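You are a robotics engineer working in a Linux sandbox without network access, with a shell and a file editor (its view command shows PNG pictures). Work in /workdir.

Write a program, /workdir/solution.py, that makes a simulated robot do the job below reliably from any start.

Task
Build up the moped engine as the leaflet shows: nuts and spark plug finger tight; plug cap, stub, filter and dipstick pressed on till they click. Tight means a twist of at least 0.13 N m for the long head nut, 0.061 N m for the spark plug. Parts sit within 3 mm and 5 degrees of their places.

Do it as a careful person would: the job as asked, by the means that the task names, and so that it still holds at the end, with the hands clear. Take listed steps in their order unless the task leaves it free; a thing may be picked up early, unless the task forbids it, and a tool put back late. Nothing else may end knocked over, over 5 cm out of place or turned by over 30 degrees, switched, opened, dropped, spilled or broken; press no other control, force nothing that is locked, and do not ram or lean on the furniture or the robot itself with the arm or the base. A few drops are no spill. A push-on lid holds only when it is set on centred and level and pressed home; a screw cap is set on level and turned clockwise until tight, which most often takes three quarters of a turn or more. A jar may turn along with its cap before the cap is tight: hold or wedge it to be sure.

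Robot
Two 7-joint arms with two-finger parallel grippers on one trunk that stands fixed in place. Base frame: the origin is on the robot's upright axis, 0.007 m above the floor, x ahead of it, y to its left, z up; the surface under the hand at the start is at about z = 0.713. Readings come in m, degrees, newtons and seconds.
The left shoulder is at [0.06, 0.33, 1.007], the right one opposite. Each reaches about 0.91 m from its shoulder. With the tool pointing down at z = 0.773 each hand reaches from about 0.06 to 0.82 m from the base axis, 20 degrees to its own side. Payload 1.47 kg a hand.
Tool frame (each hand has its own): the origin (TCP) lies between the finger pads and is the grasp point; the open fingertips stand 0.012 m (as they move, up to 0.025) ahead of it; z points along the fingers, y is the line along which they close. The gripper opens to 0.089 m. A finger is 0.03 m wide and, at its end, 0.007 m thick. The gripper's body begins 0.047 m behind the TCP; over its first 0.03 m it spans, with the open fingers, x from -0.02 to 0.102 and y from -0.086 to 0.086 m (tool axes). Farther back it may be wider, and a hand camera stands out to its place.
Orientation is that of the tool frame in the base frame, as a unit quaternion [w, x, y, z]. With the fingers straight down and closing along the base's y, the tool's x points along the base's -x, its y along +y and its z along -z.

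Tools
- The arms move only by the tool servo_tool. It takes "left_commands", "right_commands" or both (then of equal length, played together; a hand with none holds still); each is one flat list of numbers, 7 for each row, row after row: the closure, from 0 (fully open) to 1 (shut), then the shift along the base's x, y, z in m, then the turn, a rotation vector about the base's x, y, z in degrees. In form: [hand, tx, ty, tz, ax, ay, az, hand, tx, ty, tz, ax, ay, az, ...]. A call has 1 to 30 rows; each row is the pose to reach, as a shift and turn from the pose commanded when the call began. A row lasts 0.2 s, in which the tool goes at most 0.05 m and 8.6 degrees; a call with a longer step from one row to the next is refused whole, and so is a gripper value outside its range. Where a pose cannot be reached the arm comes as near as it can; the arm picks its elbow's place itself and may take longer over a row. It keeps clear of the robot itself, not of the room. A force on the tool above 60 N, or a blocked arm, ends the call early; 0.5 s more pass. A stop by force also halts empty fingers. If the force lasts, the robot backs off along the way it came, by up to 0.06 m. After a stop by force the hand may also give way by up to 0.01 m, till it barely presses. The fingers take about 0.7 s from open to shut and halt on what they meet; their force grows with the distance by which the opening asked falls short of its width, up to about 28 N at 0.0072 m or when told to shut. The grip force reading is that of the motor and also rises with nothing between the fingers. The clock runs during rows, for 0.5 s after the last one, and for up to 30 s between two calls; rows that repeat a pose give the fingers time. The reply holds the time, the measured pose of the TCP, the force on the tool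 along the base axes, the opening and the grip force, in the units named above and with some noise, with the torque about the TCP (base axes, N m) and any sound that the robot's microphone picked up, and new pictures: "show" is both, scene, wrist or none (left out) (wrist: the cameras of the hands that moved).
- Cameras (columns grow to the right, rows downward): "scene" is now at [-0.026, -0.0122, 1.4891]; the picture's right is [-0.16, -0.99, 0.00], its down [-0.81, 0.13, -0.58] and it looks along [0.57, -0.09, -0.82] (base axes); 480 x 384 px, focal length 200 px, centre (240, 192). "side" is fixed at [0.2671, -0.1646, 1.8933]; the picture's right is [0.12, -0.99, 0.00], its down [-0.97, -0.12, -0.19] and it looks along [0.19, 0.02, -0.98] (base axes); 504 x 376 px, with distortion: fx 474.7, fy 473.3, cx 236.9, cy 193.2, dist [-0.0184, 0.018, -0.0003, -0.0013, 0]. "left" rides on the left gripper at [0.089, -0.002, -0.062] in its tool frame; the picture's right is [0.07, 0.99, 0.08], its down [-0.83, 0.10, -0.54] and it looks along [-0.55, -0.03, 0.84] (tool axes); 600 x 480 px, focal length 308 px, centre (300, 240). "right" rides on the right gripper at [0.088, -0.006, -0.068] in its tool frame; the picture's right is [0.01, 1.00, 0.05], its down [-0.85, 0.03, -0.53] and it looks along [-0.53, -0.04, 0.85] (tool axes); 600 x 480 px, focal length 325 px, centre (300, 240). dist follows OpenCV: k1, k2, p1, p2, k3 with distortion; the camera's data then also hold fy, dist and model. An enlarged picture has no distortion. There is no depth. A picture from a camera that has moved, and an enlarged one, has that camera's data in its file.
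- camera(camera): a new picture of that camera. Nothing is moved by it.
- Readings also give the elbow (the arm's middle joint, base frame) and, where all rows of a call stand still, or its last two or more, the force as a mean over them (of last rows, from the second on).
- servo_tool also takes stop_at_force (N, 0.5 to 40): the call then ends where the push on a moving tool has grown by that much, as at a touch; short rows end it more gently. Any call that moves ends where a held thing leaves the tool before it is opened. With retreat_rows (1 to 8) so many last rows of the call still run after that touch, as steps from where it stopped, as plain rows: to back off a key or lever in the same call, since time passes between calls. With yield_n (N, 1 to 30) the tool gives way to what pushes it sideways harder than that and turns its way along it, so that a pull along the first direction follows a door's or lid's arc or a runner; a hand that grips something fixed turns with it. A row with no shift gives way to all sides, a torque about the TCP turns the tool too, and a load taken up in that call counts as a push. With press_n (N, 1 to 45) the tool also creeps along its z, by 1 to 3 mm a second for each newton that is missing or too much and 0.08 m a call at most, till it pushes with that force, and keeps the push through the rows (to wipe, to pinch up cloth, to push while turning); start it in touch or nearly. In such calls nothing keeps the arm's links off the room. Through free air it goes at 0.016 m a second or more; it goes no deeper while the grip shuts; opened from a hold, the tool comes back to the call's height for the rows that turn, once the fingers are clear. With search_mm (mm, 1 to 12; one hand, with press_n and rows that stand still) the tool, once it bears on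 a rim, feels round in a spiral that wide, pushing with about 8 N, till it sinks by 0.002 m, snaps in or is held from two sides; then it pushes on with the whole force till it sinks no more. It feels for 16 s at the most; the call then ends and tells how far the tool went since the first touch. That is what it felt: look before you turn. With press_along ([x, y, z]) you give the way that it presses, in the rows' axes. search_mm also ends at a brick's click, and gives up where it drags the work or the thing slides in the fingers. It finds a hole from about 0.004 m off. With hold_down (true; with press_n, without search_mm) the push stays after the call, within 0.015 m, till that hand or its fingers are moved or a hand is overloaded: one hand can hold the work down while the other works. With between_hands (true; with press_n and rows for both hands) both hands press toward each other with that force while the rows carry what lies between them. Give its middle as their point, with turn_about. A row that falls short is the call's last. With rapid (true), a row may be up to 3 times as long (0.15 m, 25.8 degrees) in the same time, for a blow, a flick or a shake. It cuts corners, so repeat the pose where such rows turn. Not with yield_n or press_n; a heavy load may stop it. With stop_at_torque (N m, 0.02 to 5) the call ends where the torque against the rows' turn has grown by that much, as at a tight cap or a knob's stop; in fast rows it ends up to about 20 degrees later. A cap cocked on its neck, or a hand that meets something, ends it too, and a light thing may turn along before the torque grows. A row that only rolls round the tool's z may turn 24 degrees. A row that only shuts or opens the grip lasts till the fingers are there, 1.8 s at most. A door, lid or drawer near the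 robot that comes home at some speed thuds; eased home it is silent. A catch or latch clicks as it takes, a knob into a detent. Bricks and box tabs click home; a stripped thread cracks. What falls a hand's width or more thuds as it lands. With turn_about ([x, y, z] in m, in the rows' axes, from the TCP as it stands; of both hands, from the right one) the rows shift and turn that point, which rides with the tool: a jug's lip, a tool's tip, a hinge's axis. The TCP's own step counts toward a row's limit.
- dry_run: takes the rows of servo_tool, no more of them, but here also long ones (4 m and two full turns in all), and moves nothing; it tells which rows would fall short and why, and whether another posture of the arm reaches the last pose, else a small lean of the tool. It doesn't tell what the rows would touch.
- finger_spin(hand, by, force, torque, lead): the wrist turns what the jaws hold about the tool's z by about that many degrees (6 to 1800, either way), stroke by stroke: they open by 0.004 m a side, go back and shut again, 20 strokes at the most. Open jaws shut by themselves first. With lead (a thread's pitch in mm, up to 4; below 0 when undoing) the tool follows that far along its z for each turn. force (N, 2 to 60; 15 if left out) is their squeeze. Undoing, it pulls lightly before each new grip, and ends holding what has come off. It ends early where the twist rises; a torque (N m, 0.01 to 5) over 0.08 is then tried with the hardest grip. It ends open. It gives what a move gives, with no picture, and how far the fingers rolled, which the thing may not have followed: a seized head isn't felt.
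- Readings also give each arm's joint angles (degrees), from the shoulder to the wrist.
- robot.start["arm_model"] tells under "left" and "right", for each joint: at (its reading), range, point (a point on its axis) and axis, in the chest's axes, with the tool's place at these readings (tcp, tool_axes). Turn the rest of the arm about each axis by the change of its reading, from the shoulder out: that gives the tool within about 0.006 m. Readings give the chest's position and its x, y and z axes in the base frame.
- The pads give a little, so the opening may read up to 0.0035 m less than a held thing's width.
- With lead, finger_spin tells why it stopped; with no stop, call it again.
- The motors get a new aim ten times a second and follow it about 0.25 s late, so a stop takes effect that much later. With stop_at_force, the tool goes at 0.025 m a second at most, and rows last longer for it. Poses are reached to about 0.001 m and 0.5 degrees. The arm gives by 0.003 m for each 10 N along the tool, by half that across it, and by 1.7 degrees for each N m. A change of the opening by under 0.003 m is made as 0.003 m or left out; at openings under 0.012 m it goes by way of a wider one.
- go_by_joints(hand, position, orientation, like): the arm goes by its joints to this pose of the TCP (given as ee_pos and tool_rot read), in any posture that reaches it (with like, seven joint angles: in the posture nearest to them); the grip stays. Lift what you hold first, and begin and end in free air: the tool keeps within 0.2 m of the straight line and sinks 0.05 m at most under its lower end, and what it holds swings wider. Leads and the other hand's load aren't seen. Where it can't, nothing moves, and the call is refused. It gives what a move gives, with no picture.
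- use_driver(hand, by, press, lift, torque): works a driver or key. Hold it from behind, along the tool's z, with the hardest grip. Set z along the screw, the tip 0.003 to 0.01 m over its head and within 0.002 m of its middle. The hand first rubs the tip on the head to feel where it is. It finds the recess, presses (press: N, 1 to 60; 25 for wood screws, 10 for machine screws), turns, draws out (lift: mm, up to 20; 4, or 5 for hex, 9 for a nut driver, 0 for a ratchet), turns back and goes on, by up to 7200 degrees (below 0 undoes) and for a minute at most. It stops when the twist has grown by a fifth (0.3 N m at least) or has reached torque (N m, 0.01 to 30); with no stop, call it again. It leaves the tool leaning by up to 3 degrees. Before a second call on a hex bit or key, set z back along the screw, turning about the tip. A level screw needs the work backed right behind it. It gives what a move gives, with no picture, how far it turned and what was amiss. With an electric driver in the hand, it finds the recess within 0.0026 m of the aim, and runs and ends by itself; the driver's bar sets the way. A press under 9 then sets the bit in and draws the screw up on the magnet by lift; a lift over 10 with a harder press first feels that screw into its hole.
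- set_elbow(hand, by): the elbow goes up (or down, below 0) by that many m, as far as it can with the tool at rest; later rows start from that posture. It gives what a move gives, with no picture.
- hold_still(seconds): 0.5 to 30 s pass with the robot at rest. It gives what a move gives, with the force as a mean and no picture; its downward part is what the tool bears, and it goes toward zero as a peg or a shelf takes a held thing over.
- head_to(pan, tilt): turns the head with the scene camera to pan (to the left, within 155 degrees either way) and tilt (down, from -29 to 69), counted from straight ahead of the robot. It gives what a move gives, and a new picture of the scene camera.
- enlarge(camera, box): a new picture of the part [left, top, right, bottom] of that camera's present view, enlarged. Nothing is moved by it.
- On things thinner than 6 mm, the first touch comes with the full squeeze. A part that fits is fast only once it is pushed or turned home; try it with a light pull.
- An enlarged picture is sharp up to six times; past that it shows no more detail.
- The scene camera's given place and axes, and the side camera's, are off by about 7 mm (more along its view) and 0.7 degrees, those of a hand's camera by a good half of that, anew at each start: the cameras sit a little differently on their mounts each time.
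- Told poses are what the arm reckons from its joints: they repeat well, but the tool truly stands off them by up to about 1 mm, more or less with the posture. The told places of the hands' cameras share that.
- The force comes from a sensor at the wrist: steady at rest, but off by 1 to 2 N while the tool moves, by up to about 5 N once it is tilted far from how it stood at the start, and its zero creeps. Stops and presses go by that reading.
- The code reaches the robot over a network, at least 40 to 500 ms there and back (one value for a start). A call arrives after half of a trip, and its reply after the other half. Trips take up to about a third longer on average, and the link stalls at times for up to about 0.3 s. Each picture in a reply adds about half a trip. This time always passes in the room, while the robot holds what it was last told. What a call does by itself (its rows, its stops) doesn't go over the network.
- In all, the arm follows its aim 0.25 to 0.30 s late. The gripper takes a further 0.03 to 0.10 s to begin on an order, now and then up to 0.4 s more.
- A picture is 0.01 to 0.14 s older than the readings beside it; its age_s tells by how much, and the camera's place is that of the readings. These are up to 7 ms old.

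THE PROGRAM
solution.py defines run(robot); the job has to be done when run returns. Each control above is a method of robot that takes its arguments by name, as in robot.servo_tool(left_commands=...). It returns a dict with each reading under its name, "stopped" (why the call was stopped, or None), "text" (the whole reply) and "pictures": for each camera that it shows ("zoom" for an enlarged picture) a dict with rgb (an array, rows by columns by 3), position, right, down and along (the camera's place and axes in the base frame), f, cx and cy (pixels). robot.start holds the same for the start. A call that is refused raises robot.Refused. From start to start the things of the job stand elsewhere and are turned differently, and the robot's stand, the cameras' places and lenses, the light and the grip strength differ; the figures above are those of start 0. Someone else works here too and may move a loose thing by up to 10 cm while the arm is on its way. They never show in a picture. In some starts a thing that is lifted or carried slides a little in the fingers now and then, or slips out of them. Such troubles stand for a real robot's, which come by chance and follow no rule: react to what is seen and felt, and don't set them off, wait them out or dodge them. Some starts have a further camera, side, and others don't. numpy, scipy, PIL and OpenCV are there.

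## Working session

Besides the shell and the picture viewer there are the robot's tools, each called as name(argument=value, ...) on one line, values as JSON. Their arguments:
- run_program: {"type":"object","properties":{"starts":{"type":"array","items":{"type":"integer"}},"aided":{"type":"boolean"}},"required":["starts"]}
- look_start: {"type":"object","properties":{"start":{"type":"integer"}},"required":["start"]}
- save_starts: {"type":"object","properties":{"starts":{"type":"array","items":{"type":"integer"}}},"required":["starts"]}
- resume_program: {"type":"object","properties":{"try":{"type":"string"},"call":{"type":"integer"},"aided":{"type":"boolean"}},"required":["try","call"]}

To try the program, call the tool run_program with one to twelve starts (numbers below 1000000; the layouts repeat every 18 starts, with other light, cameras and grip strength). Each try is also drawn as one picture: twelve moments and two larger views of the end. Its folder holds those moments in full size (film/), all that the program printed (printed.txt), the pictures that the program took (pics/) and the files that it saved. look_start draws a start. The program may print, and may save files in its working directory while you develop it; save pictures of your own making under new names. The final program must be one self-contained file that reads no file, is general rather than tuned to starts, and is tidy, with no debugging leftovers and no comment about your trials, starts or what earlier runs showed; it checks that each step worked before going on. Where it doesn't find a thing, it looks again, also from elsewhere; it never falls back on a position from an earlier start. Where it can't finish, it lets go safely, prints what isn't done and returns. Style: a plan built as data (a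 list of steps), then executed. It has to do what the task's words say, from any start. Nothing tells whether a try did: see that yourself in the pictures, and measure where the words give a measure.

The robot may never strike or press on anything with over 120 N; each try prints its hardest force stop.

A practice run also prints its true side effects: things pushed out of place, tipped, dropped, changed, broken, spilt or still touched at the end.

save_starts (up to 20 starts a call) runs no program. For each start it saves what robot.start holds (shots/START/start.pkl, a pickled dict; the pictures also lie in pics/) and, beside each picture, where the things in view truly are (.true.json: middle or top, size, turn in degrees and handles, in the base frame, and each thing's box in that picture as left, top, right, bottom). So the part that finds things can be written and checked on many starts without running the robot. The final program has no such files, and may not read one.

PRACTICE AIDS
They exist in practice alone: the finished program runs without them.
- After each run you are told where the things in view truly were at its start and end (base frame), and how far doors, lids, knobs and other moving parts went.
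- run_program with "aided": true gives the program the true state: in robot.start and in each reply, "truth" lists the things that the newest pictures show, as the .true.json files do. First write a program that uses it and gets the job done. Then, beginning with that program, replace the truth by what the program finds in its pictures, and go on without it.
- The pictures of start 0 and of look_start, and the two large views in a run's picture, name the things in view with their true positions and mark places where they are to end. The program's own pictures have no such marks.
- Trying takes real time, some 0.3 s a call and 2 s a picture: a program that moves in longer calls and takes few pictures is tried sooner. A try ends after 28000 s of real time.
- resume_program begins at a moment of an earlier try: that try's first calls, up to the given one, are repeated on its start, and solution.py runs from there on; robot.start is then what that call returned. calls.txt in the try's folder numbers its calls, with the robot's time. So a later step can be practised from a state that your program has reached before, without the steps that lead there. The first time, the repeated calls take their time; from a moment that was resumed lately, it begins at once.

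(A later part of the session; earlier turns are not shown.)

```bash
cd /workdir && cat src/50_bench.py
```

```text
# ---------------------------------------------------------------- finding things on the bench

SHOULDER, REACH = (0.06, 0.33), 0.81


def best(fits):
    return max(fits, key=lambda fit: fit.score)


def clearest(views, points, screens, count):
    """The views that show most of the points, and largest."""
    shares = [v.sees(points, screens).mean() ** 2 / v.pixel_size(points.mean(0)) for v in views]
    return [views[k] for k in np.argsort(shares)[::-1][:count] if shares[k] > 0]


def tinted(tones, hue, width=24):
    """Where tones are of that hue (degrees), or without colour if there is none."""
    chroma = tones[..., 1] + 1j * tones[..., 2]
    if hue is None:
        return abs(chroma) < 0.2
    return (abs(chroma) > 0.14) & (abs(np.angle(chroma / np.exp(1j * np.radians(hue)), deg=True)) < width)


def footprint(corners):
    """A filter that answers best to a patch which has just the corners' outline."""
    half = int(abs(corners[:, :2]).max()) + 10
    patch = np.zeros((2 * half + 1,) * 2, np.float32)
    cv2.fillConvexPoly(patch, cv2.convexHull((corners[:, :2] + half).round().astype(np.int32)), 1)
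    return (cv2.GaussianBlur(patch, (0, 0), 1.2) - 0.5 * cv2.GaussianBlur(patch, (0, 0), 5)) / patch.sum()


class Bench:
    """The table and what is known to stand on it."""

    def __init__(self):
        self.table = self.walls = self.engine = self.surveyed = self.leaflet = self.size = None
        self.parts, self.mounted, self.unexplored, self.shapes, self.sightings = [], [], [], {}, {}
        self.stand, self.racks, self.clicked = Thing(Shape(**STAND, size=MM), np.eye(4)), [], False

    def find_table(self, overview, views=()):
        """Finds the table, which has a wall at its back and one at its left: roughly, or finely with hand views."""
        top = Shape(**TABLE, size=MM)
        poses = [shift(0.62, 0, self.height if views else 0.72) @ turn(Z, yaw) for yaw in np.arange(-18, 19, 1.5)]
        fit = search(top, poses, grid(0.28, 0.01), [overview], 8 * MM, count=200)[0]
        fit = refine(top, fit.pose, [overview], (20, 20, 0 if views else 8, 0, 0, 3), 25 * MM, self.things(), count=900)
        if views:
            poses = [fit.pose @ turn(Z, by) for by in np.arange(-3, 3.1, 0.3)]
            fit = search(top, poses, grid(0.04, 0.003), views, 2.5 * MM, self.things(), 300)[0]
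            fit = refine(top, fit.pose, views, (5, 5, 0, 0, 0, 1), 5 * MM, self.things(), count=900)
        self.table_score = fit.score  #D
        if fit.score < 0.2:
            raise Trouble("the table is not in view")
        self.table, self.walls = Thing(top, fit.pose), Thing(Shape(**WALLS, size=MM), fit.pose)

    def keep_above(self, height):
        """Has the hands stay that far (mm) above the table, on which unknown things stand."""
        self.unexplored = [Thing(Shape(bulk=[block(700, 1200, 0, height)], size=MM), self.table.pose)]

    @property
    def height(self):
        return self.table.pose[2, 3]

    def things(self, *but):
        return [t for t in (self.engine, self.leaflet, *self.parts) if t and t not in but]

    @property
    def fixtures(self):
        """The things that nobody moves and that cannot have been mistaken."""
        return [self.engine, self.leaflet, *self.mounted]

    def all_of(self, kind):
        return [part for part in self.parts if part.kind is kind]

    def crowding(self, group, but=()):
        """For each of the balls, the share of its room that something takes: 0 if none, from 1 on in touch."""
        flat = group.reshape(-1, 5)
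        reach, gaps = flat[:, 3] + flat[:, 4], flat[:, 4].copy()
        for thing in filter(None, [self.table, self.walls, self.stand, *self.unexplored, *self.things(*but)]):
            near = np.flatnonzero(norm(flat[:, :3] - thing.middle, axis=1) < thing.shape.radius + reach)
            gaps[near] = np.minimum(gaps[near], thing.distance(flat[near, :3]) - flat[near, 3])
        return (1 - gaps / flat[:, 4]).reshape(group.shape[:-1])

    def cells(self, step):
        """A grid over the table's top."""
        x, y, _ = self.table.shape.corners.max(0)
        return apply(self.table.pose, np.mgrid[-x:x:step, -y:y:step, :1][..., 0].transpose(1, 2, 0))

    def free_places(self, part, rest):
        """Poses in which the part rests as in the given one, turned all ways, on bare spots of the table."""
        spots = self.cells(0.06)[2:-3, 3:-1].reshape(-1, 3)
        room = np.min([thing.distance(spots) for thing in self.things(part) + self.racks], 0) - part.shape.radius
        merit = np.minimum(room, 0.06) - 0.1 * norm(spots[:, :2] - (0.45, 0), axis=1)
        return np.array([shift(spot) @ turn(Z, yaw) @ resting(part.shape, rest)
                         for spot in spots[np.argsort(-merit)[:14]] for yaw in range(0, 360, 30)])

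    def lanes(self, part):
        """Ways to drag a flat part till one end juts over the front or the right edge, and how cramped they are."""
        table, start = self.table, np.r_[part.middle[:2], self.height]
        bends = apply(inv(table.pose), self.cells(0.03)[2:-3, 2:-3].reshape(-1, 3))
        bends, sides = np.tile(bends, (2, 1)), np.repeat([0, 1], len(bends))
        ends = np.where(np.eye(3)[sides], table.shape.corners.min(0) + 9 * MM, bends)
        corners = apply(table.pose, np.stack([bends, ends]))
        spots = np.r_[np.linspace(start, corners[0], 20), np.linspace(*corners, 20)]
        room = np.min([thing.distance(spots.reshape(-1, 3) + 5 * MM * Z) for thing in self.things(part)], 0)
        cramp = 1 + (np.maximum(part.shape.radius + 8 * MM - room, 0) / (3 * MM)) ** 2
        costs = np.sum(cramp.reshape(40, -1)[1:] * norm(np.diff(spots, axis=0), axis=2), 0)
        order = np.argsort(costs)
        distinct = order[np.sort(np.unique(ends[order] // 0.06, axis=0, return_index=True)[1])[:12]]
        lanes, yaw = [], heading(part.pose[:, 0])
        for k in distinct:
            by = (heading(table.pose[:, sides[k]]) - yaw + 90) % 180 - 90
            lanes.append([shift(spots[n, k]) @ turn(Z, yaw + by * min(n / 30, 1)) for n in (0, 10, 20, 30, 39)])
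        return np.array(lanes), costs[distinct]

    def ground(self, view):
        """The tones that the bare table has in a view."""
        if view.ground is None:
            cells = self.cells(0.015).reshape(-1, 3)
            bare = view.project(cells[view.sees(cells, [self.engine, self.leaflet])])
            view.ground = np.median(tones_of(sample(view.smooth, bare) if len(bare) > 9 else view.smooth[0]), 0)
        return view.ground

    def tones(self, view, colours):
        return tones_of(colours) - self.ground(view)

    def find_engine(self, views, spots):
        """Finds the engine, and by it the table's height and the size of the kit."""
        levels = self.height + np.arange(-30, 30) * MM
        over = spots[:, 2] - levels[:, None]
        level = levels[np.argmax(np.sum(abs(over) < 2.5 * MM, 1) - np.sum(abs(over + 15 * MM) < 11 * MM, 1))]
        found = []
        for size, tile in itertools.product((0.965, 1.03), grid(0.16, 0.16)):
            centre = np.r_[apply(self.table.pose, tile)[:2], level]
            poses = [shift(centre) @ turn(Z, heading(self.table.pose[:, 0]) + yaw) for yaw in range(-110, -69, 5)]
            near = clearest(views, centre + grid(0.1, 0.05) + 0.08 * Z, (), 4)
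            if near:
                found.append((search(Shape(**ENGINE, size=size * MM), poses, grid(0.08, 0.005), near, 2.5 * MM,
                                     count=150)[0], size))
        fits = []
        for fit, size in sorted(found, key=lambda f: -f[0].score)[:3]:
            near = clearest(views, apply(fit.pose, Shape(**ENGINE, size=MM).corners[::9]), (), 8)
            for reach in (6 * MM, 4 * MM, 2.5 * MM):
                fit = refine(Shape(**ENGINE, size=size * MM), fit.pose, near, (5, 5, 4, 0, 0, 3), reach, growth=0.03,
                             count=600)
                size *= fit.growth
            fits.append(fit._replace(growth=size))
        fit = best(fits)
        if fit.score < 0.35:
            raise Trouble("the engine is not in view")
        self.size, self.surveyed = fit.growth * MM, fit.pose
        self.engine = Thing(Shape(**ENGINE, size=self.size), fit.pose)
        self.table.pose = shift(Z * (fit.pose[2, 3] - self.height)) @ self.table.pose

    def lift(self, by):
        for thing in (self.table, self.engine, self.leaflet):
            thing.pose = raised(thing.pose, by)
        self.surveyed = self.engine.pose

    def height_error(self, views):
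        """How much higher than it is the engine appears in these views."""
        engine = self.engine
        near = clearest(views, apply(engine.pose, engine.shape.corners[::9]), (), 8)
        return (refine(engine.shape, engine.pose, near, (3, 3, 3, 0, 0, 1), 4 * MM, count=600).pose - engine.pose)[2, 3]

    def find_leaflet(self, overview, views):
        plain = [overview.without_print(0.03)] + [view.without_print(0.08) for view in views]
        poses = [shift(0.78, 0, self.height) @ turn(Z, yaw) for yaw in range(-20, 21, 2)]
        fits = []
        for size in np.arange(0.9, 1.12, 0.04) * MM:
            shape = Shape(**LEAFLET, size=size)
            fit = search(shape, poses, grid(0.3, 0.01), plain[:1], 7 * MM, count=200)[0]
            near = plain[:1] + clearest(plain[1:], apply(fit.pose, grid(0.22, 0.02, [Y])), [self.engine], 6)
            fit = search(shape, [fit.pose @ turn(Z, yaw) for yaw in range(-4, 5, 2)], grid(0.05, 0.004), near, 4 * MM,
                         [self.engine], 200)[0]
            fit = refine(shape, fit.pose, near, (15, 15, 0, 0, 1, 3), 12 * MM, [self.engine], growth=0.02)
            fits.append(fit._replace(growth=size * fit.growth))
        self.leaflet = Thing(Shape(**LEAFLET, size=best(fits).growth), best(fits).pose)

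    def shape(self, kind):
        if kind.name not in self.shapes:
            self.shapes[kind.name] = Shape(**kind.drawing, size=self.size)
        return self.shapes[kind.name]

    def mosaic(self, views, cells, screens):
        """The mean of the tones that the views show at the cells, leaving out the screens."""
        total, weights = 0, 0.1
        for view in views:
            free = cv2.distanceTransform(np.pad(1 - view.cover(view.screens + screens), 1), cv2.DIST_L2, 3)
            weight = view.flatten((free[1:-1, 1:-1] - 2).clip(0, 15) / 15, cells)
            weight *= (cells - view.eye) @ view.camera[:3, 2] > 0
            total += view.flatten(self.tones(view, view.smooth), cells) * weight[..., None]
            weights += weight
        return total / weights[..., None]

    def hints(self, kind, rest, views, screens):
        """Places that suggest such a thing, the best first: by its ring if it stands, else as a patch."""
        shape, step = self.shape(kind), 1.5 * MM
        ringed = kind.ring and rest[2, 2] > 0.999
        cells = self.cells(step) + Z * apply(rest, self.size * kind.ring[1] * Z if ringed else shape.middle)
        tones = self.mosaic(views, cells, screens)
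        if ringed:
            v, u = np.mgrid[-20:21, -20:21]
            ring = np.exp(-(np.hypot(u, v) - self.size * kind.ring[0] / step) ** 2 + 2j * np.arctan2(v, u))
            field = edge_field(tones, 0.06) / abs(ring).sum()
            lure = cv2.filter2D(field[..., 0], -1, ring.real) + cv2.filter2D(field[..., 1], -1, ring.imag)
        else:
            lure = tinted(tones, kind.hue).astype(np.float32)
            if kind.hue is None:
                brush = cv2.getStructuringElement(cv2.MORPH_ELLIPSE, (15, 15))
                light, dark = (cv2.morphologyEx(sign * tones[..., 0], cv2.MORPH_TOPHAT, brush) for sign in (1, -1))
                lure = np.maximum(light, 0.5 * dark) * (0.3 + 0.7 * lure)
            stamps = [footprint(apply(turn(Z, yaw) @ rest, shape.corners) / step) for yaw in range(0, 180, 12)]
            lure = np.max([cv2.filter2D(np.pad(lure[4:-4, 4:-4], 4), -1, stamp) for stamp in stamps], 0)
        for thing in screens:
            margin = 12 * MM if thing is self.leaflet else 3 * MM
            near = norm(cells - thing.middle, axis=2) < thing.shape.radius + margin
            lure[near] *= thing.distance(cells[near]) > margin
        peaks = (lure == ndimage.maximum_filter(lure, int(min(1.6 * shape.radius, 0.05) / step))) & (lure > 0.01)
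        peaks &= np.hypot(cells[..., 0] - SHOULDER[0], abs(cells[..., 1]) - SHOULDER[1]) < REACH
        peaks[-16:] = peaks[:, -16:] = False
        return cells[peaks][np.argsort(-lure[peaks])]

    def by_level(self, shape, fit):
        """The fit, marked down if the thing would be sunk in the table."""
        sunk = self.height - Thing(shape, fit.pose).bottom
        return fit._replace(score=fit.score * np.interp(sunk / MM, (3, 12), (1, 0.5)))

    def by_colour(self, kind, fit, views, screens):
        """The fit, marked down if little of the thing's face has the colour that it should have."""
        face = apply(fit.pose, self.size * disc(*kind.face, 12))
        tones = np.vstack([self.tones(v, sample(v.smooth, v.project(face[v.sees(face, screens)]))) for v in views])
        may_be_shaded = is_casting(kind) and fit.pose[2, 2] < 0.5
        lit = may_be_shaded | (tones[:, 0] + 0.6 * norm(tones[:, 1:], axis=1) > -0.4)
        return fit._replace(score=fit.score * min(1, 2 * np.sum(lit & tinted(tones, kind.hue)) / max(len(tones), 1)))

    def recognise(self, kind, place, views, rests, reach, screens, slack):
        """The best fit of such a thing within reach of a place, resting in one of these ways and turned any way."""
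        shape, fits = self.shape(kind), []
        step = np.clip(shape.radius / 25, 1.2 * MM, 2.4 * MM)
        for rest in rests:
            yaws = np.arange(0, 360 if abs(rest[2, 2]) < 0.999 else kind.period + 1e-3, min(0.3 / shape.radius, 12))
            poses = [shift(*place[:2], self.height) @ turn(Z, yaw) @ rest for yaw in yaws]
            fits += search(shape, poses, grid(reach, step), views[:4], 0.7 * step, screens, 70)[:4]
        for count, kept in [(120, 3 + len(rests))] + [(400, 3), (400, 1)] * is_casting(kind):
            fits = [refine(shape, fit.pose, views, slack, 2 * step, screens, count=count)
                    for fit in sorted(fits, key=lambda fit: -fit.score)[:kept]]
            fits = [self.by_colour(kind, self.by_level(shape, fit), views, screens) for fit in fits]
        return best(fits)

    def find(self, kind, views, count, known):
        """Fits of things of that kind, apart from the known things, the likeliest first."""
        shape, fits = self.shape(kind), []
        for turned, support in [(turned, level) for tilt, level in kind.rests for turned in attitudes(kind, tilt)]:
            if sum(fit.score > 0.4 for fit in fits) >= count:
                break
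            rest = resting(shape, turned, support * MM)
            reach = 4 * MM if kind.ring and rest[2, 2] > 0.999 else min(shape.radius / 2, 25 * MM)
            taken = [thing for thing in known if not (support and thing.is_rack)]
            for place in self.hints(kind, rest, views, taken)[:2 * count + 6]:
                near = clearest(views, place + grid(shape.radius, shape.radius), known, 6)
                if near:
                    fit = self.recognise(kind, place, near, [rest], reach, known, (3, 3, 1, 0, 0, 8))
                    fit.pose[2, 3] = self.height + rest[2, 3]
                    if not any(map(Thing(shape, fit.pose, kind).lies_in, known)):
                        fits.append(fit)
        apart = []
        for fit in sorted(fits, key=lambda fit: -fit.score):
            if all(shape.distance(apply(inv(other.pose) @ fit.pose, [shape.middle]))[0] > 4 * MM for other in apart):
                apart.append(fit)
        return apart

    def implied(self, kind, views):
        """Poses that follow from things found before: the washers' from their board, the gasket rest's from its load."""
        if kind is WASHER:
            pegs = [board.pose @ shift(np.multiply((*peg, PEG_TOP), self.size))
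                    for board in self.all_of(PEG_BOARD) for peg in PEGS]
            return sorted(pegs, key=lambda T: -likeness(self.shape(kind), T, views, self.fixtures))
        load = [part.middle[:2] for part in self.things(*self.fixtures)
                if kind is GASKET_REST and part.is_flat and part.bottom > self.height + 0.01]
        return [shift(*(a + b) / 2, self.height) @ turn(Z, heading(a - b) + 90)
                for a, b in itertools.combinations(load, 2)]

    def find_kit(self, views):
        """Finds anew all the things that are loose on the table."""
        self.parts = list(self.mounted)
        for kind, count in KIT:
            count -= len(self.all_of(kind))
            poses = (self.implied(kind, views)
                     or [fit.pose for fit in self.find(kind, views, count, self.things()) if fit.score > 0.24])
            self.parts += [Thing(self.shape(kind), T, kind) for T in poses[:count]]
        self.racks = [part for part in self.parts if part.is_rack]

    def confirm(self, part):
        """Takes in a part that was seen from close by, and forgets the loose things that were thought to be there."""
        others = [other for other in self.parts if other is not part]
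        self.parts = [part] + [other for other in others if other in self.mounted or not part.lies_in(other)]

    def sight_engine(self, view, hand):
        """Corrects the place of the engine, with all that is on it, to where that hand last saw it from above."""
        drawing = {key: list(group) for key, group in ENGINE.items()}
        for part in self.mounted:
            inside = inv(self.engine.pose) @ part.pose
            for key, group in drawing.items():
                group += [apply(inside, solid * self.size) / self.size for solid in part.kind.drawing.get(key, ())]
        shape, screens = Shape(**drawing, size=self.size), self.things(self.engine, *self.mounted)
        sight = view.rays(view.size[None] / 2)[0]
        axes = Rotation.align_vectors(sight, Z)[0].as_matrix()
        fit = search(shape, [self.surveyed], grid(4 * MM, 0.5 * MM, axes.T[:2]), [view], 0.5 * MM, screens, 2000)[0]
        fit = refine(shape, fit.pose, [view], (1, 1, 0.3, 0, 0, 0), MM, screens, axes, count=4000)
        note("engine", Thing(shape, self.surveyed), fit, [view], screens=screens)  #D
        if fit.score > 0.3 and angle(sight, -Z) < 68:
            self.sightings[hand] = fit.pose
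        change = self.sightings.get(hand, self.surveyed) @ inv(self.engine.pose)
        for thing in (self.engine, *self.mounted):
            thing.pose = change @ thing.pose
```

```bash
cd /workdir && sed -n 288,342p src/90_job.py; cat src/40_parts.py src/80_plan.py
```

```text
        """Sets the held part down at the easiest of the places."""
        part = arm.held
        self.measure_grip(arm)
        ways = [pick_way(raised(place, by) @ inv(arm.grip)) for by in (2 * MM, 10 * MM) for place in places]
        k, = self.easiest(arm.costs(ways, arm.gap + OPENING, [part]) + np.repeat([0, 1], len(places)))
        place = places[k % len(places)]
        arm.travel(raised(ways[k][-1], 0.04), ways[k][-1])
        self.measure_grip(arm)
        arm.feel(raised(place, -5 * MM) @ inv(arm.grip), speed=0.015)
        arm.release()
        part.pose = place
        arm.move(pick_way(arm.tool)[0])

    def makeshift_holds(self, part, hold):
        """Holds at the part's middle, from all sides, that will do to get it out of a corner."""
        for skew in (0, 90, 30, -30, 60, -60):
            hold = hold._replace(heights=[part.shape.middle[2] / self.bench.size], lean=55, skew=skew)
            closing = next(self.grasps(part, hold))[0][:3, 1]
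            width = np.ptp(apply(part.pose, part.shape.corners) @ closing)
            if width + OPENING < FULL_GAP:
                yield hold._replace(width=width / self.bench.size)

    def handy_places(self, part, step, seats):
        """Bare places on the table from which the part, resting as it does, is easy to take to its seat."""
        gap, places = step.hold.width * self.bench.size + OPENING, self.bench.free_places(part, part.pose)
        grasps = [family[0] for family in self.grasps(part, step.hold)]
        handy = inv(part.pose) @ min(grasps, key=lambda grasp: awkwardness(grasp, part, seats[0]))
        onward = np.min([arm.costs([pick_way(T) for T in places @ handy], gap, [part])
                         + arm.costs([self.seat_way(step, T) for T in seats @ handy], gap, [part]).min()
                         for arm in self.arms], 0)
        return places[np.argsort(onward)[:12]]

    def set_aside(self, part, step, seats):
        """Moves a part that lies awkwardly to a handier place; one that has tumbled is turned toward upright."""
        rests = [part.pose]
        if part.tilt > step.hold.lean + 45:
            tilts = sorted({side * tilt for tilt, _ in part.kind.rests for side in (1, -1)}, key=abs)
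            rests = [turn(Y, tilt) for tilt in tilts]
            if part.is_squat and part.tilt < 110:
                rests.insert(1, turn(np.cross(part.pose[:3, 2], Z), part.tilt - 45) @ part.pose)
        choices = [self.handy_places(part, step, seats) if angle(rest[2, :3], part.pose[2, :3]) < 8
                   else self.bench.free_places(part, rest)[:36] for rest in rests]
        for places, hold in itertools.product(choices, (step.hold, *self.makeshift_holds(part, step.hold))):
            cost, arm, grasp, _ = self.choose(part, hold, places, pick_way, 0.6)
            if arm:
                print("  aside", round(angle(places[0][:3, 2], Z)), hold.skew, round(cost, 2), arm.name, round(angle(grasp[:3, 2], -Z)))  #D
                self.pick(arm, part, grasp, hold)
                return self.put_down(arm, places)
        raise Trouble(f"there is no room to grip the {part.kind.name}")

    def drag_to_edge(self, part):
        """Drags a gasket that lies too flat to be gripped, with a fingertip on each side of its bore."""
        gap, (lanes, costs) = 44 * self.bench.size, self.bench.lanes(part)
        over = part.top - self.bench.height + 4 * MM
        ways = [raised(lane @ hand_pose(yaw, 0), fingertip(gap) + over) for lane in lanes for yaw in range(0, 360, 90)]
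# ---------------------------------------------------------------- the kit (mm, at its nominal size)

STUDS = [(-24, -22), (24, 22), (-24, 22), (24, -22)]
STUD_TOP, DECK, CASE_TOP = 207.5, 100, 90
INTAKE, BARE_CASE, OIL_HOLE = (86, 0), (113, 0), (140, 0)
PEGS, PEG_TOP, RIB_TOP = [(0, -69), (0, -23), (0, 23), (0, 69)], 16, 15.6
BARREL_FINS = [block(96, 60, z, z + 2.6, 11.6) for z in np.arange(13.4, 63, 6.7)]
HEAD_FINS = [block(2.3, w, 7, 32, at=(s * x, 0)) for s in (-1, 1) for x, w in ((36.5, 55), (41.5, 51), (46.5, 45.4))]


def holes(bore, radius, z):
    return [disc(bore, z, 48)] + [disc(radius, z, at=stud) for stud in STUDS]


ENGINE = dict(
    solids=[block(235, 140, 0, 4, at=(57.5, 0)), block(122, 65.3, 89, CASE_TOP, at=(95, 0)),
            block(68.4, 61.5, 85, 99), lathe((17.8, DECK), (17.8, 142.4), (17.2, 143.4)),
            *(lathe((2.7, DECK), (2.7, 192), (3, 192), (3, 206), (2, STUD_TOP), sides=16, at=s) for s in STUDS)],
    bulk=[block(202, 63, 4, 89, at=(61, 0)),
          apply(shift(0, 0, 50) @ turn(X, 90), lathe((38, -52), (38, 53), (33, 58)))],
    marks=[disc(11.9, CASE_TOP, at=INTAKE), disc(4.3, CASE_TOP, at=OIL_HOLE),
           *(disc(4.9, 6, 16, (x, y)) for x in (-48, 163) for y in (-58, 58))])

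# hue: None for bare metal; period: the turn (degrees) after which it looks alike, 0 if it is round;
# ring: radius and height of the round edge that gives it away when it stands; face: those of a circle of its hue;
# rests: the ways it may be found, as its tilt and the height of what it rests on.
Kind = namedtuple("Kind", "name hue period ring face rests drawing")

BASE_GASKET = Kind("base gasket", 175, 180, (20, 1.5), (24, 1.5), [(0, RIB_TOP), (0, 0), (0, 7)], dict(
    solids=[block(68.1, 58.1, 0, 1.5, 5.3)], marks=holes(20, 4, 1.5)))
HEAD_GASKET = Kind("copper head gasket", 43, 180, (20, 1.5), (24, 1.5), [(0, RIB_TOP), (0, 0), (0, 7)], dict(
    solids=[block(64.1, 58.1, 0, 1.5, 5.3)], marks=holes(20, 4, 1.5)))
BARREL = Kind("cylinder barrel", None, 180, (19.6, 66), (25, 66), [(0, 0), (90, 0), (180, 0)], dict(
    solids=[block(96.2, 60.1, 61, 62.9, 11.6)], bulk=[block(62, 60, 0, 66, 5.4), block(95, 59.5, 10, 61, 12)],
    marks=[*holes(19.6, 3.9, 66), slab(62.2, 60.1, 66, 5.4)], tipped=dict(
        solids=[block(67.5, 60, 0, 8, 5.4), *BARREL_FINS, block(62, 60, 63, 66, 5.4)], bulk=[lathe((24, 6), (24, 63))],
        marks=[*holes(19.6, 3.9, 66), *(mouth[::-1] for mouth in holes(19.6, 3.9, 0))])))
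HEAD = Kind("cylinder head", None, 180, (7, 22), (14, 22), [(0, 0), (90, 0), (180, 0)], dict(
    solids=HEAD_FINS, bulk=[block(66, 60, 0, 22, 6), block(95.4, 60, 2, 5, 10)],
    marks=[*holes(7.1, 3.9, 22), slab(66.1, 60.1, 22, 6), slab(95.6, 60.1, 5, 10)], tipped=dict(
        solids=[block(95.6, 60, 0, 6, 10), block(66, 60, 11.5, 14, 6), block(66, 60, 19, 22, 6), *HEAD_FINS],
        bulk=[lathe((20, 6), (20, 19))], marks=[*holes(7.1, 3.9, 22), *(mouth[::-1] for mouth in holes(7.1, 3.9, 0))])))
WASHER = Kind("washer", 62, 0, (7.65, 4), (6, 4), [(0, 0), (0, 5), (0, PEG_TOP), (90, 0)], dict(
    solids=[lathe((7.65, 0), (7.65, 4))], marks=[disc(4.1, 4)]))
NUT = Kind("head nut", None, 60, (6.8, 22), (2, 13), [(90, 0), (0, 0), (90, 5)], dict(
    solids=[lathe((7.5, 0), (7.5, 22.1), sides=6), lathe((6.3, 21.5), (5.75, 24.6), (3.3, 26.5))],
    marks=[disc(3.3, 0)[::-1]]))
PLUG = Kind("spark plug", None, 0, (6, 59), (2, 42), [(95, 0), (0, 0), (0, 6)], dict(
    solids=[lathe((5.6, 0), (6.5, 1), (6.5, 13), (9.5, 13), (9.5, 16)), lathe((6, 24), (6, 59), (2.7, 59), (2.7, 66))],
    bulk=[lathe((10, 16), (10, 24))]))
CAP = Kind("plug cap", 24, 0, (7, 43), (4, 22), [(90, 0), (0, 0), (180, 0)], dict(
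    solids=[lathe((10.2, 0), (10.2, 29.8), (7.5, 34), (7.5, 41.8), (6, 44))], marks=[disc(8, 0)[::-1]]))
DIPSTICK = Kind("dipstick", 238, 0, (10, 48), (4, 40), [(90, 0), (0, 6), (180, 0)], dict(
    solids=[lathe((2.4, 0), (3.45, 2), (3.45, 18.6), (4.75, 21.9), (4.75, 30), (10.6, 30), (10.6, 47.2), (9, 49))]))
STUB = Kind("intake stub", None, 0, (6.9, 29), (14, 19), [(0, 0), (0, 6), (40, 0), (134, 0), (90, 0), (180, 0)], dict(
    solids=[lathe((7, 0), (11.9, 4.9), (11.9, 9.6), (18, 9.6), (18, 19.4), (9.9, 19.4), (9.9, 25), (8.8, 29))],
    marks=[disc(6.9, 29)]))
FILTER = Kind("air filter", None, 0, (21.9, 46), (10, 46), [(0, 0), (90, 0), (180, 0)], dict(
    solids=[lathe((14, 0), (14, 15.4), (21.9, 15.4), (21.9, 46))]))

DRILLED_BLOCK = Kind("drilled block", 47, 180, None, (10, 17), [(0, 0), (90, 0)], dict(solids=[block(40, 115, 0, 17)]))
CUBE = Kind("wooden cube", 47, 90, None, (13, 36), [(0, 0)], dict(solids=[block(35.5, 35.5, 0, 35.5)]))
PEG_BOARD = Kind("peg board", 47, 180, None, (10, 5), [(0, 0)], dict(
    solids=[block(32, 180, 0, 5)], bulk=[lathe((5, 5), (5, PEG_TOP), sides=12, at=peg) for peg in PEGS],
    marks=[disc(7.65, PEG_TOP + 4, at=peg) for peg in PEGS]))
GASKET_REST = Kind("gasket rest", 47, 180, None, (12, 6), [(0, 0)], dict(
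    solids=[block(40, 193, 0, 6), *(block(32, 8, 6, RIB_TOP, at=(0, y)) for y in (-80, -27, 27, 80))]))

# What is on the bench, and how many of each; the plainer to see, the earlier it is looked for.
KIT = [(BARREL, 1), (BASE_GASKET, 1), (HEAD_GASKET, 1), (GASKET_REST, 1), (HEAD, 1), (FILTER, 1), (PEG_BOARD, 1),
       (WASHER, 4), (DRILLED_BLOCK, 1), (CUBE, 1), (CAP, 1), (DIPSTICK, 1), (PLUG, 1), (STUB, 1), (NUT, 4)]

LEAFLET = dict(solids=[apply(turn(Y, 25), block(3, 420, 0, 310))], bulk=[block(190, 420, 0, 3, at=(95, 0))])
TABLE = dict(bulk=[block(700, 1200, -30, 0)], marks=[slab(700, 1200, 0)])
WALLS = dict(bulk=[block(3000, 1000, -1000, 2000, at=(0, 1095)), block(1000, 3000, -1000, 2000, at=(845, 0))])
STAND = dict(bulk=[block(400, 960, 0, 745, at=(-40, 0)), lathe((35, 0), (35, 1550), at=(-60, 0)),
                   *(lathe((62, 700), (62, 900), at=(60, y)) for y in (-330, 330))])


class Thing:
    """Something in the room: its shape and where it was last seen. A part has a kind, too."""

    def __init__(self, shape, at, kind=None):
        self.shape, self.pose, self.kind = shape, at, kind

    @property
    def middle(self):
        return apply(self.pose, self.shape.middle)

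    @property
    def top(self):
        return apply(self.pose, self.shape.corners)[:, 2].max()

    @property
    def bottom(self):
        return apply(self.pose, self.shape.corners)[:, 2].min()

    @property
    def tilt(self):
        return angle(self.pose[:3, 2], Z)

    @property
    def is_flat(self):
        return self.shape.middle[2] < MM

    @property
    def is_squat(self):
        """Whether it falls onto its base when it is let go half way over."""
        return self.shape.middle[2] < 0.6 * self.shape.corners[:, 1].max()

    @property
    def is_rack(self):
        return self.kind and not self.kind.ring

    def distance(self, points):
        return self.shape.distance(apply(inv(self.pose), points))

    def lies_in(self, other):
        """Whether its upper end is within the other thing, so that they cannot both be there."""
        return other.distance(apply(self.pose, [0.85 * self.shape.corners[:, 2].max() * Z]))[0] < 2 * MM

    def hides(self, points, eye, margin):
        back = inv(self.pose)
        return self.shape.hides(apply(back, points), apply(back, eye), margin)


def is_casting(kind):
    return kind is BARREL or kind is HEAD


def attitudes(kind, tilt):
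    """The ways that such a thing may rest at this tilt: a casting may lie on its side or stand on its end."""
    return [turn(Y, tilt) @ turn(Z, spin) for spin in ((90, 0) if tilt == 90 and is_casting(kind) else (0,))]


def resting(shape, turned, level=0):
    """The pose of a shape that rests, so turned, at that level with its middle over the origin."""
    T = pose(turned[:3, :3]) @ shift(-shape.middle)
    return raised(T, level - Thing(shape, T).bottom)


# ---------------------------------------------------------------- the plan (mm in the engine's frame)

# How a part is held: at which heights, how wide it is there, how far the fingertips reach past that,
# how far the hand may lean, how hard it may push (N), and how far it is turned from the part's sides (degrees).
Hold = namedtuple("Hold", "heights width depth lean push skew", defaults=[8, 0])

# A part is slid down the studs by level fingers, so far open along the engine and across it.
Slide = namedtuple("Slide", "gaps")

# A part is pushed down the studs by the fingertips, that far apart, on its top, which lies at that height.
Push = namedtuple("Push", "height gap")

# A part is screwed with the fingertips at that height on it, on a thread of that pitch, up to that twist (N m).
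Screw = namedtuple("Screw", "height pitch torque")

# A part is pressed on its top, which lies at that height, till it clicks.
Press = namedtuple("Press", "height")

# seat: where the part ends; mouth: the height at which it meets what it goes onto;
# loose: how far above its seat it is guided well enough to be let go; fasten: what is done to it then.
Step = namedtuple("Step", "kind hold seat mouth loose fasten", defaults=[None])

PLAN = [
    Step(BASE_GASKET, Hold([0.75], 58, 5, 30), (0, 0, DECK), STUD_TOP, 60, Slide((52, 56.5))),
    Step(BARREL, Hold([58], 60, 8, 30, 16), (0, 0, 101.5), STUD_TOP, 2, Push(66, 44)),
    Step(HEAD_GASKET, Hold([0.75], 58, 4, 20), (0, 0, 167.5), STUD_TOP, 9, Push(1.5, 44)),
    Step(HEAD, Hold([14], 60, 7, 30), (0, 0, 169), STUD_TOP, 2, Push(22, 20)),
    *(Step(WASHER, Hold([2], 15.3, 3, 10), (*stud, 191), STUD_TOP, 12) for stud in STUDS),
    *(Step(NUT, Hold([16, 20], 15, 7, 55), (*stud, 195), STUD_TOP, 8, Screw(11, 1, 0.2)) for stud in STUDS),
    Step(PLUG, Hold([48, 54], 12, 7, 55), (0, 0, 179), 191, 7, Screw(46, 1.25, 0.12)),
    Step(CAP, Hold([18, 24], 20.4, 9, 55), (0, 0, 228), 238, 4, Press(44)),
    Step(STUB, Hold([16], 36, 4, 30), (*INTAKE, 80.4), CASE_TOP, 4, Press(29)),
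    Step(DIPSTICK, Hold([40, 46], 21.2, 8, 55), (*OIL_HOLE, 60), CASE_TOP, 10, Press(49)),
    Step(FILTER, Hold([34], 43.8, 9, 30), (*INTAKE, 99.8), 109.4, 4, Press(46)),
]

# Tool poses from which the left hand surveys the table, as x, y, z, yaw and lean; the right hand mirrors them.
SURVEY = [(0.36, 0.42, 1.05, 180, 35), (0.6, 0.42, 1.05, 180, 35), (0.66, 0.12, 1.08, 180, 38),
          (0.38, 0.1, 1.05, 180, 28), (0.5, 0.2, 1.05, 100, 10), (0.45, 0.24, 1.08, 20, 5),
          (0.5, 0.22, 1.05, 260, 0), (0.58, 0.03, 1.08, 230, 20)]
```

```bash
cd /workdir && cat src/70_arm.py; (OMP_NUM_THREADS=1 python dev/t_rekit.py "[('050_start25',16,1330),('050_start26',16,1700),('050_start23',10,900),('050_start19',15,1350)]" 2>&1 | tail -30)
```

```text
# ---------------------------------------------------------------- moving an arm

OPENING, SQUEEZE = 9 * MM, 12 * MM
FULL_PUSH = 45
LET_SLIP = "left the tool"
CHANCE = np.random.default_rng(0)


class Slipped(Trouble):
    """What the hand held has left it."""


class Refusal(Trouble):
    """The robot would not do as it was asked."""


def between(A, B, share):
    """The pose that far along the straight way from A to B."""
    change = Rotation.from_rotvec(share * turn_between(A, B), degrees=True).as_matrix()
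    return pose(change @ A[:3, :3], A[:3, 3] + share * (B - A)[:3, 3])


def shortest_path(nodes, is_free):
    """The postures that lead from the first node to the second along free edges, if there are any."""
    lengths = abs(nodes[:, None] - nodes).max(2) + 0.2 * norm(nodes[:, None] - nodes, axis=2) + 40
    free, path = set(), [0]
    while path[-1] != 1:
        a, b = path[-1], dijkstra(lengths, indices=1, return_predecessors=True)[1][path[-1]]
        if b < 0:
            return []
        if (a, b) in free or is_free(np.linspace(nodes[a], nodes[b], int(lengths[a, b] / 5))):
            free.add((a, b))
            path.append(b)
        else:
            lengths[a, b] = lengths[b, a] = np.inf
            path = [0]
    return list(nodes[path[1:]])


def closure(gap):
    return float(np.clip(1 - gap / FULL_GAP, 0, 1))


class Arm:
    """One arm with its hand and camera: what it last read, and the ways to move it."""

    def __init__(self, robot, bench, name):
        self.robot, self.bench, self.name, self.side = robot, bench, name, 1 if name == "left" else -1
        start = robot.start
        self.chain = Chain(start["arm_model"][name], pose(np.transpose(start["chest axes"]), start["chest position"]))
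        self.read(start)
        self.lens = start["pictures"][name]
        self.mounts, self.fix = [inv(self.tool) @ told_pose(self.lens)], np.eye(4)
        self.eye = tuple(self.mounts[0][:3, 3])
        self.aim, self.closure, self.parked = self.tool, closure(self.gap), self.bulk()
        self.held = self.grip = self.held_width = self.other = self.ground = None

    def read(self, reply):
        self.joints, self.force, self.torque, self.gap, (w, x, y, z), position = (
            np.array(reply[f"{self.name}_{key}"])[()]
            for key in ("joint angles", "wrist_force", "torque", "finger_gap", "tool_rot", "ee_pos"))
        self.force = np.array(reply.get(f"{self.name}_mean force", self.force))
        self.tool = pose(Rotation.from_quat([x, y, z, w]).as_matrix(), position)
        for sound in re.findall("click|snap|pop", str(reply.get("heard"))):
            self.bench.clicked = sound != "pop"

    def call(self, control, aim=None, **arguments):
        """Runs a control and tells why it stopped early, if it did. Keeps track of the aim and of what is held."""
        try:
            reply = getattr(self.robot, control)(**arguments)
        except self.robot.Refused as refusal:
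            raise Refusal(f"the {self.name} arm refused: {refusal}")
        self.read(reply)
        stopped = reply["stopped"] or ""
        if LET_SLIP in stopped:
            self.read(self.robot.hold_still(seconds=0.5))
        arrived = aim is not None and not stopped and norm((aim - self.tool)[:3, 3]) < 2 * MM
        self.aim = between(aim, self.tool, 0.4) if arrived else self.tool
        if self.held:
            self.held.pose = self.tool @ self.grip
            if self.gap < self.held_width - 5 * MM:
                part, self.held = self.held, None
                part.pose = raised(part.pose, self.bench.height - part.bottom)
                raise Slipped(f"the {part.kind.name} slipped out")
        return stopped

    # ---- looking

    @property
    def mount(self):
        """The camera's told pose in the tool frame."""
        mounts = np.array(self.mounts)
        return pose(Rotation.from_matrix(mounts[:, :3, :3]).mean().as_matrix(), mounts[:, :3, 3].mean(0))

    def adjust(self, views, correction):
        """Corrects the camera's pose, for these views and all later ones."""
        self.fix = self.fix @ correction
        for view in views:
            view.camera = view.camera @ correction

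    def look(self, points=None):
        """A view from where the hand is: the whole picture, or as much of it as shows the points."""
        if points is None:
            picture = self.robot.camera(camera=self.name)["pictures"][self.name]
        else:
            whole = View(self.lens, self.tool @ self.mount @ self.fix)
            pixels = whole.project(points)
            half = whole.size * np.clip((np.ptp(pixels, axis=0) / whole.size).max(), 0.2, 1) / 2
            middle = ((pixels.min(0) + pixels.max(0)) / 2).clip(half, whole.size - half)
            box = np.r_[middle - half, middle + half].round(2).tolist()
            picture = self.robot.enlarge(camera=self.name, box=box)["pictures"]["zoom"]
        self.mounts.append(inv(self.tool) @ told_pose(picture))
        self.tool = told_pose(picture) @ inv(self.mount)
        fingers = Thing(finger_shape(self.gap), self.tool)
        return View(picture, told_pose(picture) @ self.fix, [fingers], None if points is None else self.ground)

    # ---- room to move

    def hand(self, gap, part=None, grip=None):
        """The hand, with a part in it, as balls in the tool frame."""
        group = hand_balls(round(gap, 4), self.eye)
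        if part is None:
            return group
        load = balls(part.shape.corners.min(0) / MM, part.shape.corners.max(0) / MM + 8 * Z, 4)
        return np.r_[group, carried(grip[None], load)[0]]

    def bulk(self):
        """The arm with its hand, as it stands, as a few balls."""
        return np.r_[self.chain.links(self.joints[None])[0, :, :4], [[*apply(self.tool, -0.07 * Z), 0.11]]]

    def link_crowding(self, joints):
        """How near the arm's links come to the room and to the other, parked arm, for each link in each posture."""
        links, others = self.chain.links(joints), self.other.parked
        gaps = norm(links[:, :, None, :3] - others[:, :3], axis=3) - others[:, 3] - links[:, :, None, 3]
        return np.maximum(self.bench.crowding(links, [self.held]), 1 - gaps.min(2) / 0.15)

    def postures(self, ways):
        """For each way, a list of tool poses, the easiest joint angles to begin it in, and how hard it is then."""
        ways = np.array(ways)
        index, first = self.chain.postures(ways[:, 0])
        joints, hardness = first, np.zeros(len(index))
        for k in range(ways.shape[1] if len(index) else 0):
            joints, reached = self.chain.solve(ways[index, k], joints)
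            hardness = np.max([hardness, self.chain.strain(joints), self.link_crowding(joints).max(1), ~reached], 0)
        cost = np.where(hardness < 0.8, hardness ** 2, np.inf)
        cost += abs(first[:, 2]) / 500 + abs(first[:, 4]) / 1000 + abs(first - self.joints).max(1, initial=0) / 1500
        chosen, costs = np.zeros((len(ways), 7)), np.full(len(ways), np.inf)
        order = np.argsort(-cost)
        chosen[index[order]], costs[index[order]] = first[order], cost[order]
        return chosen, costs

    def costs(self, ways, gap, but=()):
        """How awkward each of the ways is for the hand, so far open, and for the arm; infinite if impossible."""
        ways, hand = np.array(ways), self.hand(gap)
        costs, live = np.zeros(len(ways)), np.arange(len(ways))
        for poses in ways.transpose(1, 0, 2, 3)[::-1]:
            costs[live] = np.maximum(costs[live], self.bench.crowding(carried(poses[live], hand), but).max(1))
            live = live[costs[live] < 0.85]
        total = np.full(len(ways), np.inf)
        if len(live):
            total[live] = costs[live] ** 2 + self.postures(ways[live])[1]
        return total

    def lifted(self, joints):
        """Postures with the hand higher than in this one, and nearer to the shoulder where it has to be."""
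        T = self.chain.forward(joints[None])[0][0]
        inward = unit((self.chain.shoulder - T[:3, 3]) * (1, 1, 0))
        found = []
        for rise in (0.06, 0.16, max(0.22, self.bench.height + 0.4 - T[2, 3])):
            targets = np.array([shift(rise * Z + by * inward) @ T for by in (0, 0.04, 0.1, 0.18, -0.08)])
            options, reached = self.chain.solve(targets, np.tile(joints, (len(targets), 1)), swivel=0)
            found += list(options[reached & (self.chain.strain(options) < 0.75)][:1])
        return found

    def route(self, goal):
        """Postures that lead to the goal through free air, with as much room as can be had."""
        hand = self.hand(self.gap, self.held, self.grip).copy()
        hand[:, 4] = 50 * MM

        def crowding(joints):
            poses = self.chain.forward(joints)[0]
            return np.c_[self.link_crowding(joints), self.bench.crowding(carried(poses, hand), [self.held]).max(1)]

        ends = np.array([self.joints, goal])
        near, far = map(self.lifted, ends)
        nodes = [*ends, *near, *far]
        for one, other in itertools.permutations(near[-1:] + far[-1:], 2):
            nodes += [np.r_[one[:4], other[4:]], np.r_[other[0], one[1:]]]
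        for end, swing in itertools.product(ends, (*ends[:, 0], 25, 50)):
            nodes.append(np.r_[swing, -30, 0, 115, end[4:]])
        at_ends = crowding(ends)
        for tolerable in (0.5, 0.6, 0.7) if at_ends[1].max() < 0.97 else ():
            allowed = np.maximum(at_ends.max(0) + 0.02, tolerable)
            path = shortest_path(np.array(nodes), lambda steps: (crowding(steps) <= allowed).all())
            if path:
                return path
            for end in ends:
                beside = end + CHANCE.normal(0, 15, (80, 7))
                beside = beside[self.chain.strain(beside) < 0.75]
                nodes += list(beside[np.argsort(crowding(beside).max(1) + crowding((beside + end) / 2).max(1))[:5]])
        raise Trouble(f"the {self.name} arm has no free way")

    # ---- moves

    def swing(self, goal, splits=4):
        """Goes to a posture by the joints; in halves if that is refused or the tool would stray far on the way."""
        poses = self.chain.forward(np.linspace(self.joints, goal, 15))[0]
        places = poses[:, :3, 3]
        if (norm(places - np.linspace(places[0], places[-1], 15), axis=1).max() < 0.16
                and places[:, 2].min() > places[[0, -1], 2].min() - 0.035):
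            x, y, z, w = Rotation.from_matrix(poses[-1, :3, :3]).as_quat().tolist()
            with suppress(Refusal):
                stopped = self.call("go_by_joints", poses[-1], hand=self.name, position=places[-1].tolist(),
                                    orientation=[w, x, y, z], like=goal.tolist())
                if LET_SLIP not in stopped:
                    return self.check(stopped)
        if not splits:
            raise Trouble(f"the {self.name} arm found no way")
        self.swing((self.joints + goal) / 2, splits - 1)
        self.swing(goal, splits - 1)

    def travel(self, *way):
        """Goes through free air to the first of these poses, in a posture that suits the later ones too."""
        (goal,), (cost,) = self.postures([way])
        if np.isinf(cost):
            raise Trouble(f"the place is out of the {self.name} arm's reach")
        for joints in self.route(goal):
            self.swing(joints)

    def park(self):
        spot = shift(0.24, 0.32 * self.side, 1.15) @ turn(Z, 180) @ DOWN
        if norm(spot - self.tool) > 0.05:
            self.travel(spot)
        self.parked = self.bulk()

    def check(self, stopped):
        if stopped:
            raise Trouble(f"the {self.name} arm {stopped}")

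    def servo(self, poses, **options):
        rows = [[self.closure, *(T - self.aim)[:3, 3], *turn_between(self.aim, T)] for T in poses]
        options[f"{self.name}_commands"] = np.ravel(rows).round(5).tolist()
        return self.call("servo_tool", poses[-1], **options)

    def straight(self, goal, speed, **options):
        """Goes straight to a pose, and on past a stop for a lost thing if nothing has been lost."""
        for _ in range(3):
            rows = max(norm((goal - self.aim)[:3, 3]) / (0.2 * speed), norm(turn_between(self.aim, goal)) / 7, 1)
            shares = np.linspace(0, 1, min(int(np.ceil(rows)), 30) + 1)[1:]
            stopped = self.servo([between(self.aim, goal, share) for share in shares], **options)
            if LET_SLIP not in stopped:
                break
        return stopped

    def move(self, goal):
        self.check(self.straight(goal, 0.025, stop_at_force=15))

    def feel(self, goal, force=4, speed=0.025):
        """Goes straight toward a pose, and tells whether something was in the way."""
        return bool(self.straight(goal, speed, stop_at_force=force))

    def bear_down(self, force, rows, aside=0, **options):
        """Creeps downward, after a step aside, till the hand pushes with that force. Past a full push, the rows sink."""
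        sink = max(force - FULL_PUSH, 0) * 0.2 * MM * Z
        return self.servo([shift(aside - k * sink) @ self.aim for k in range(rows)], press_n=min(force, FULL_PUSH),
                          press_along=[0, 0, -1], **options)

    def push_till_click(self, most):
        """Pushes down harder and harder, and eases off. The aim leads by as much as the arm gives sideways."""
        start, lead, before = self.tool, 0, 10
        for force in (10, 15, 20, 26, 33, most, 3):
            if force < before or not self.bench.clicked:
                astray = apply(self.tool - start, fingertip(self.gap) * Z) * (1, 1, 0)
                aside = (lead - astray) * force / before - lead
                lead, before = 0 if self.bear_down(force, 9, aside, yield_n=4) else lead + aside, force
                print("   bore", force, (apply(self.tool - start, fingertip(0) * Z) / MM).round(1), self.force.round())  #D

    def shove(self, home):
        """Pushes down toward a pose, as hard as it takes, and eases off. Tells whether the hand has got there."""
        self.feel(raised(home, -4 * MM), 6, 0.012)
        for force in (12, 20, 28, 36, 45, 45):
            if (self.tool - home)[2, 3] > 1.5 * MM:
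                self.bear_down(force, 15, yield_n=2)
                print("  shoved", force, ((self.tool - home)[:3, 3] / MM).round(1))  #D
        self.bear_down(3, 12, yield_n=2)
        print("  eased", ((self.tool - home)[:3, 3] / MM).round(1))  #D
        return abs((self.tool - home)[2, 3]) < 2.8 * MM

    def set_gap(self, gap):
        self.closure = closure(gap)
        self.straight(self.aim, 1)

    def take(self, part):
        self.held, self.grip, self.held_width = part, inv(self.tool) @ part.pose, self.gap

    def release(self):
        self.held = None
        self.set_gap(self.held_width + OPENING)


050_start25 1392_right 16 47 20
050_start26 1743_right 19 38 20
050_start23 1079_right 16 55 21
050_start19 1449_right 56 40 20
```

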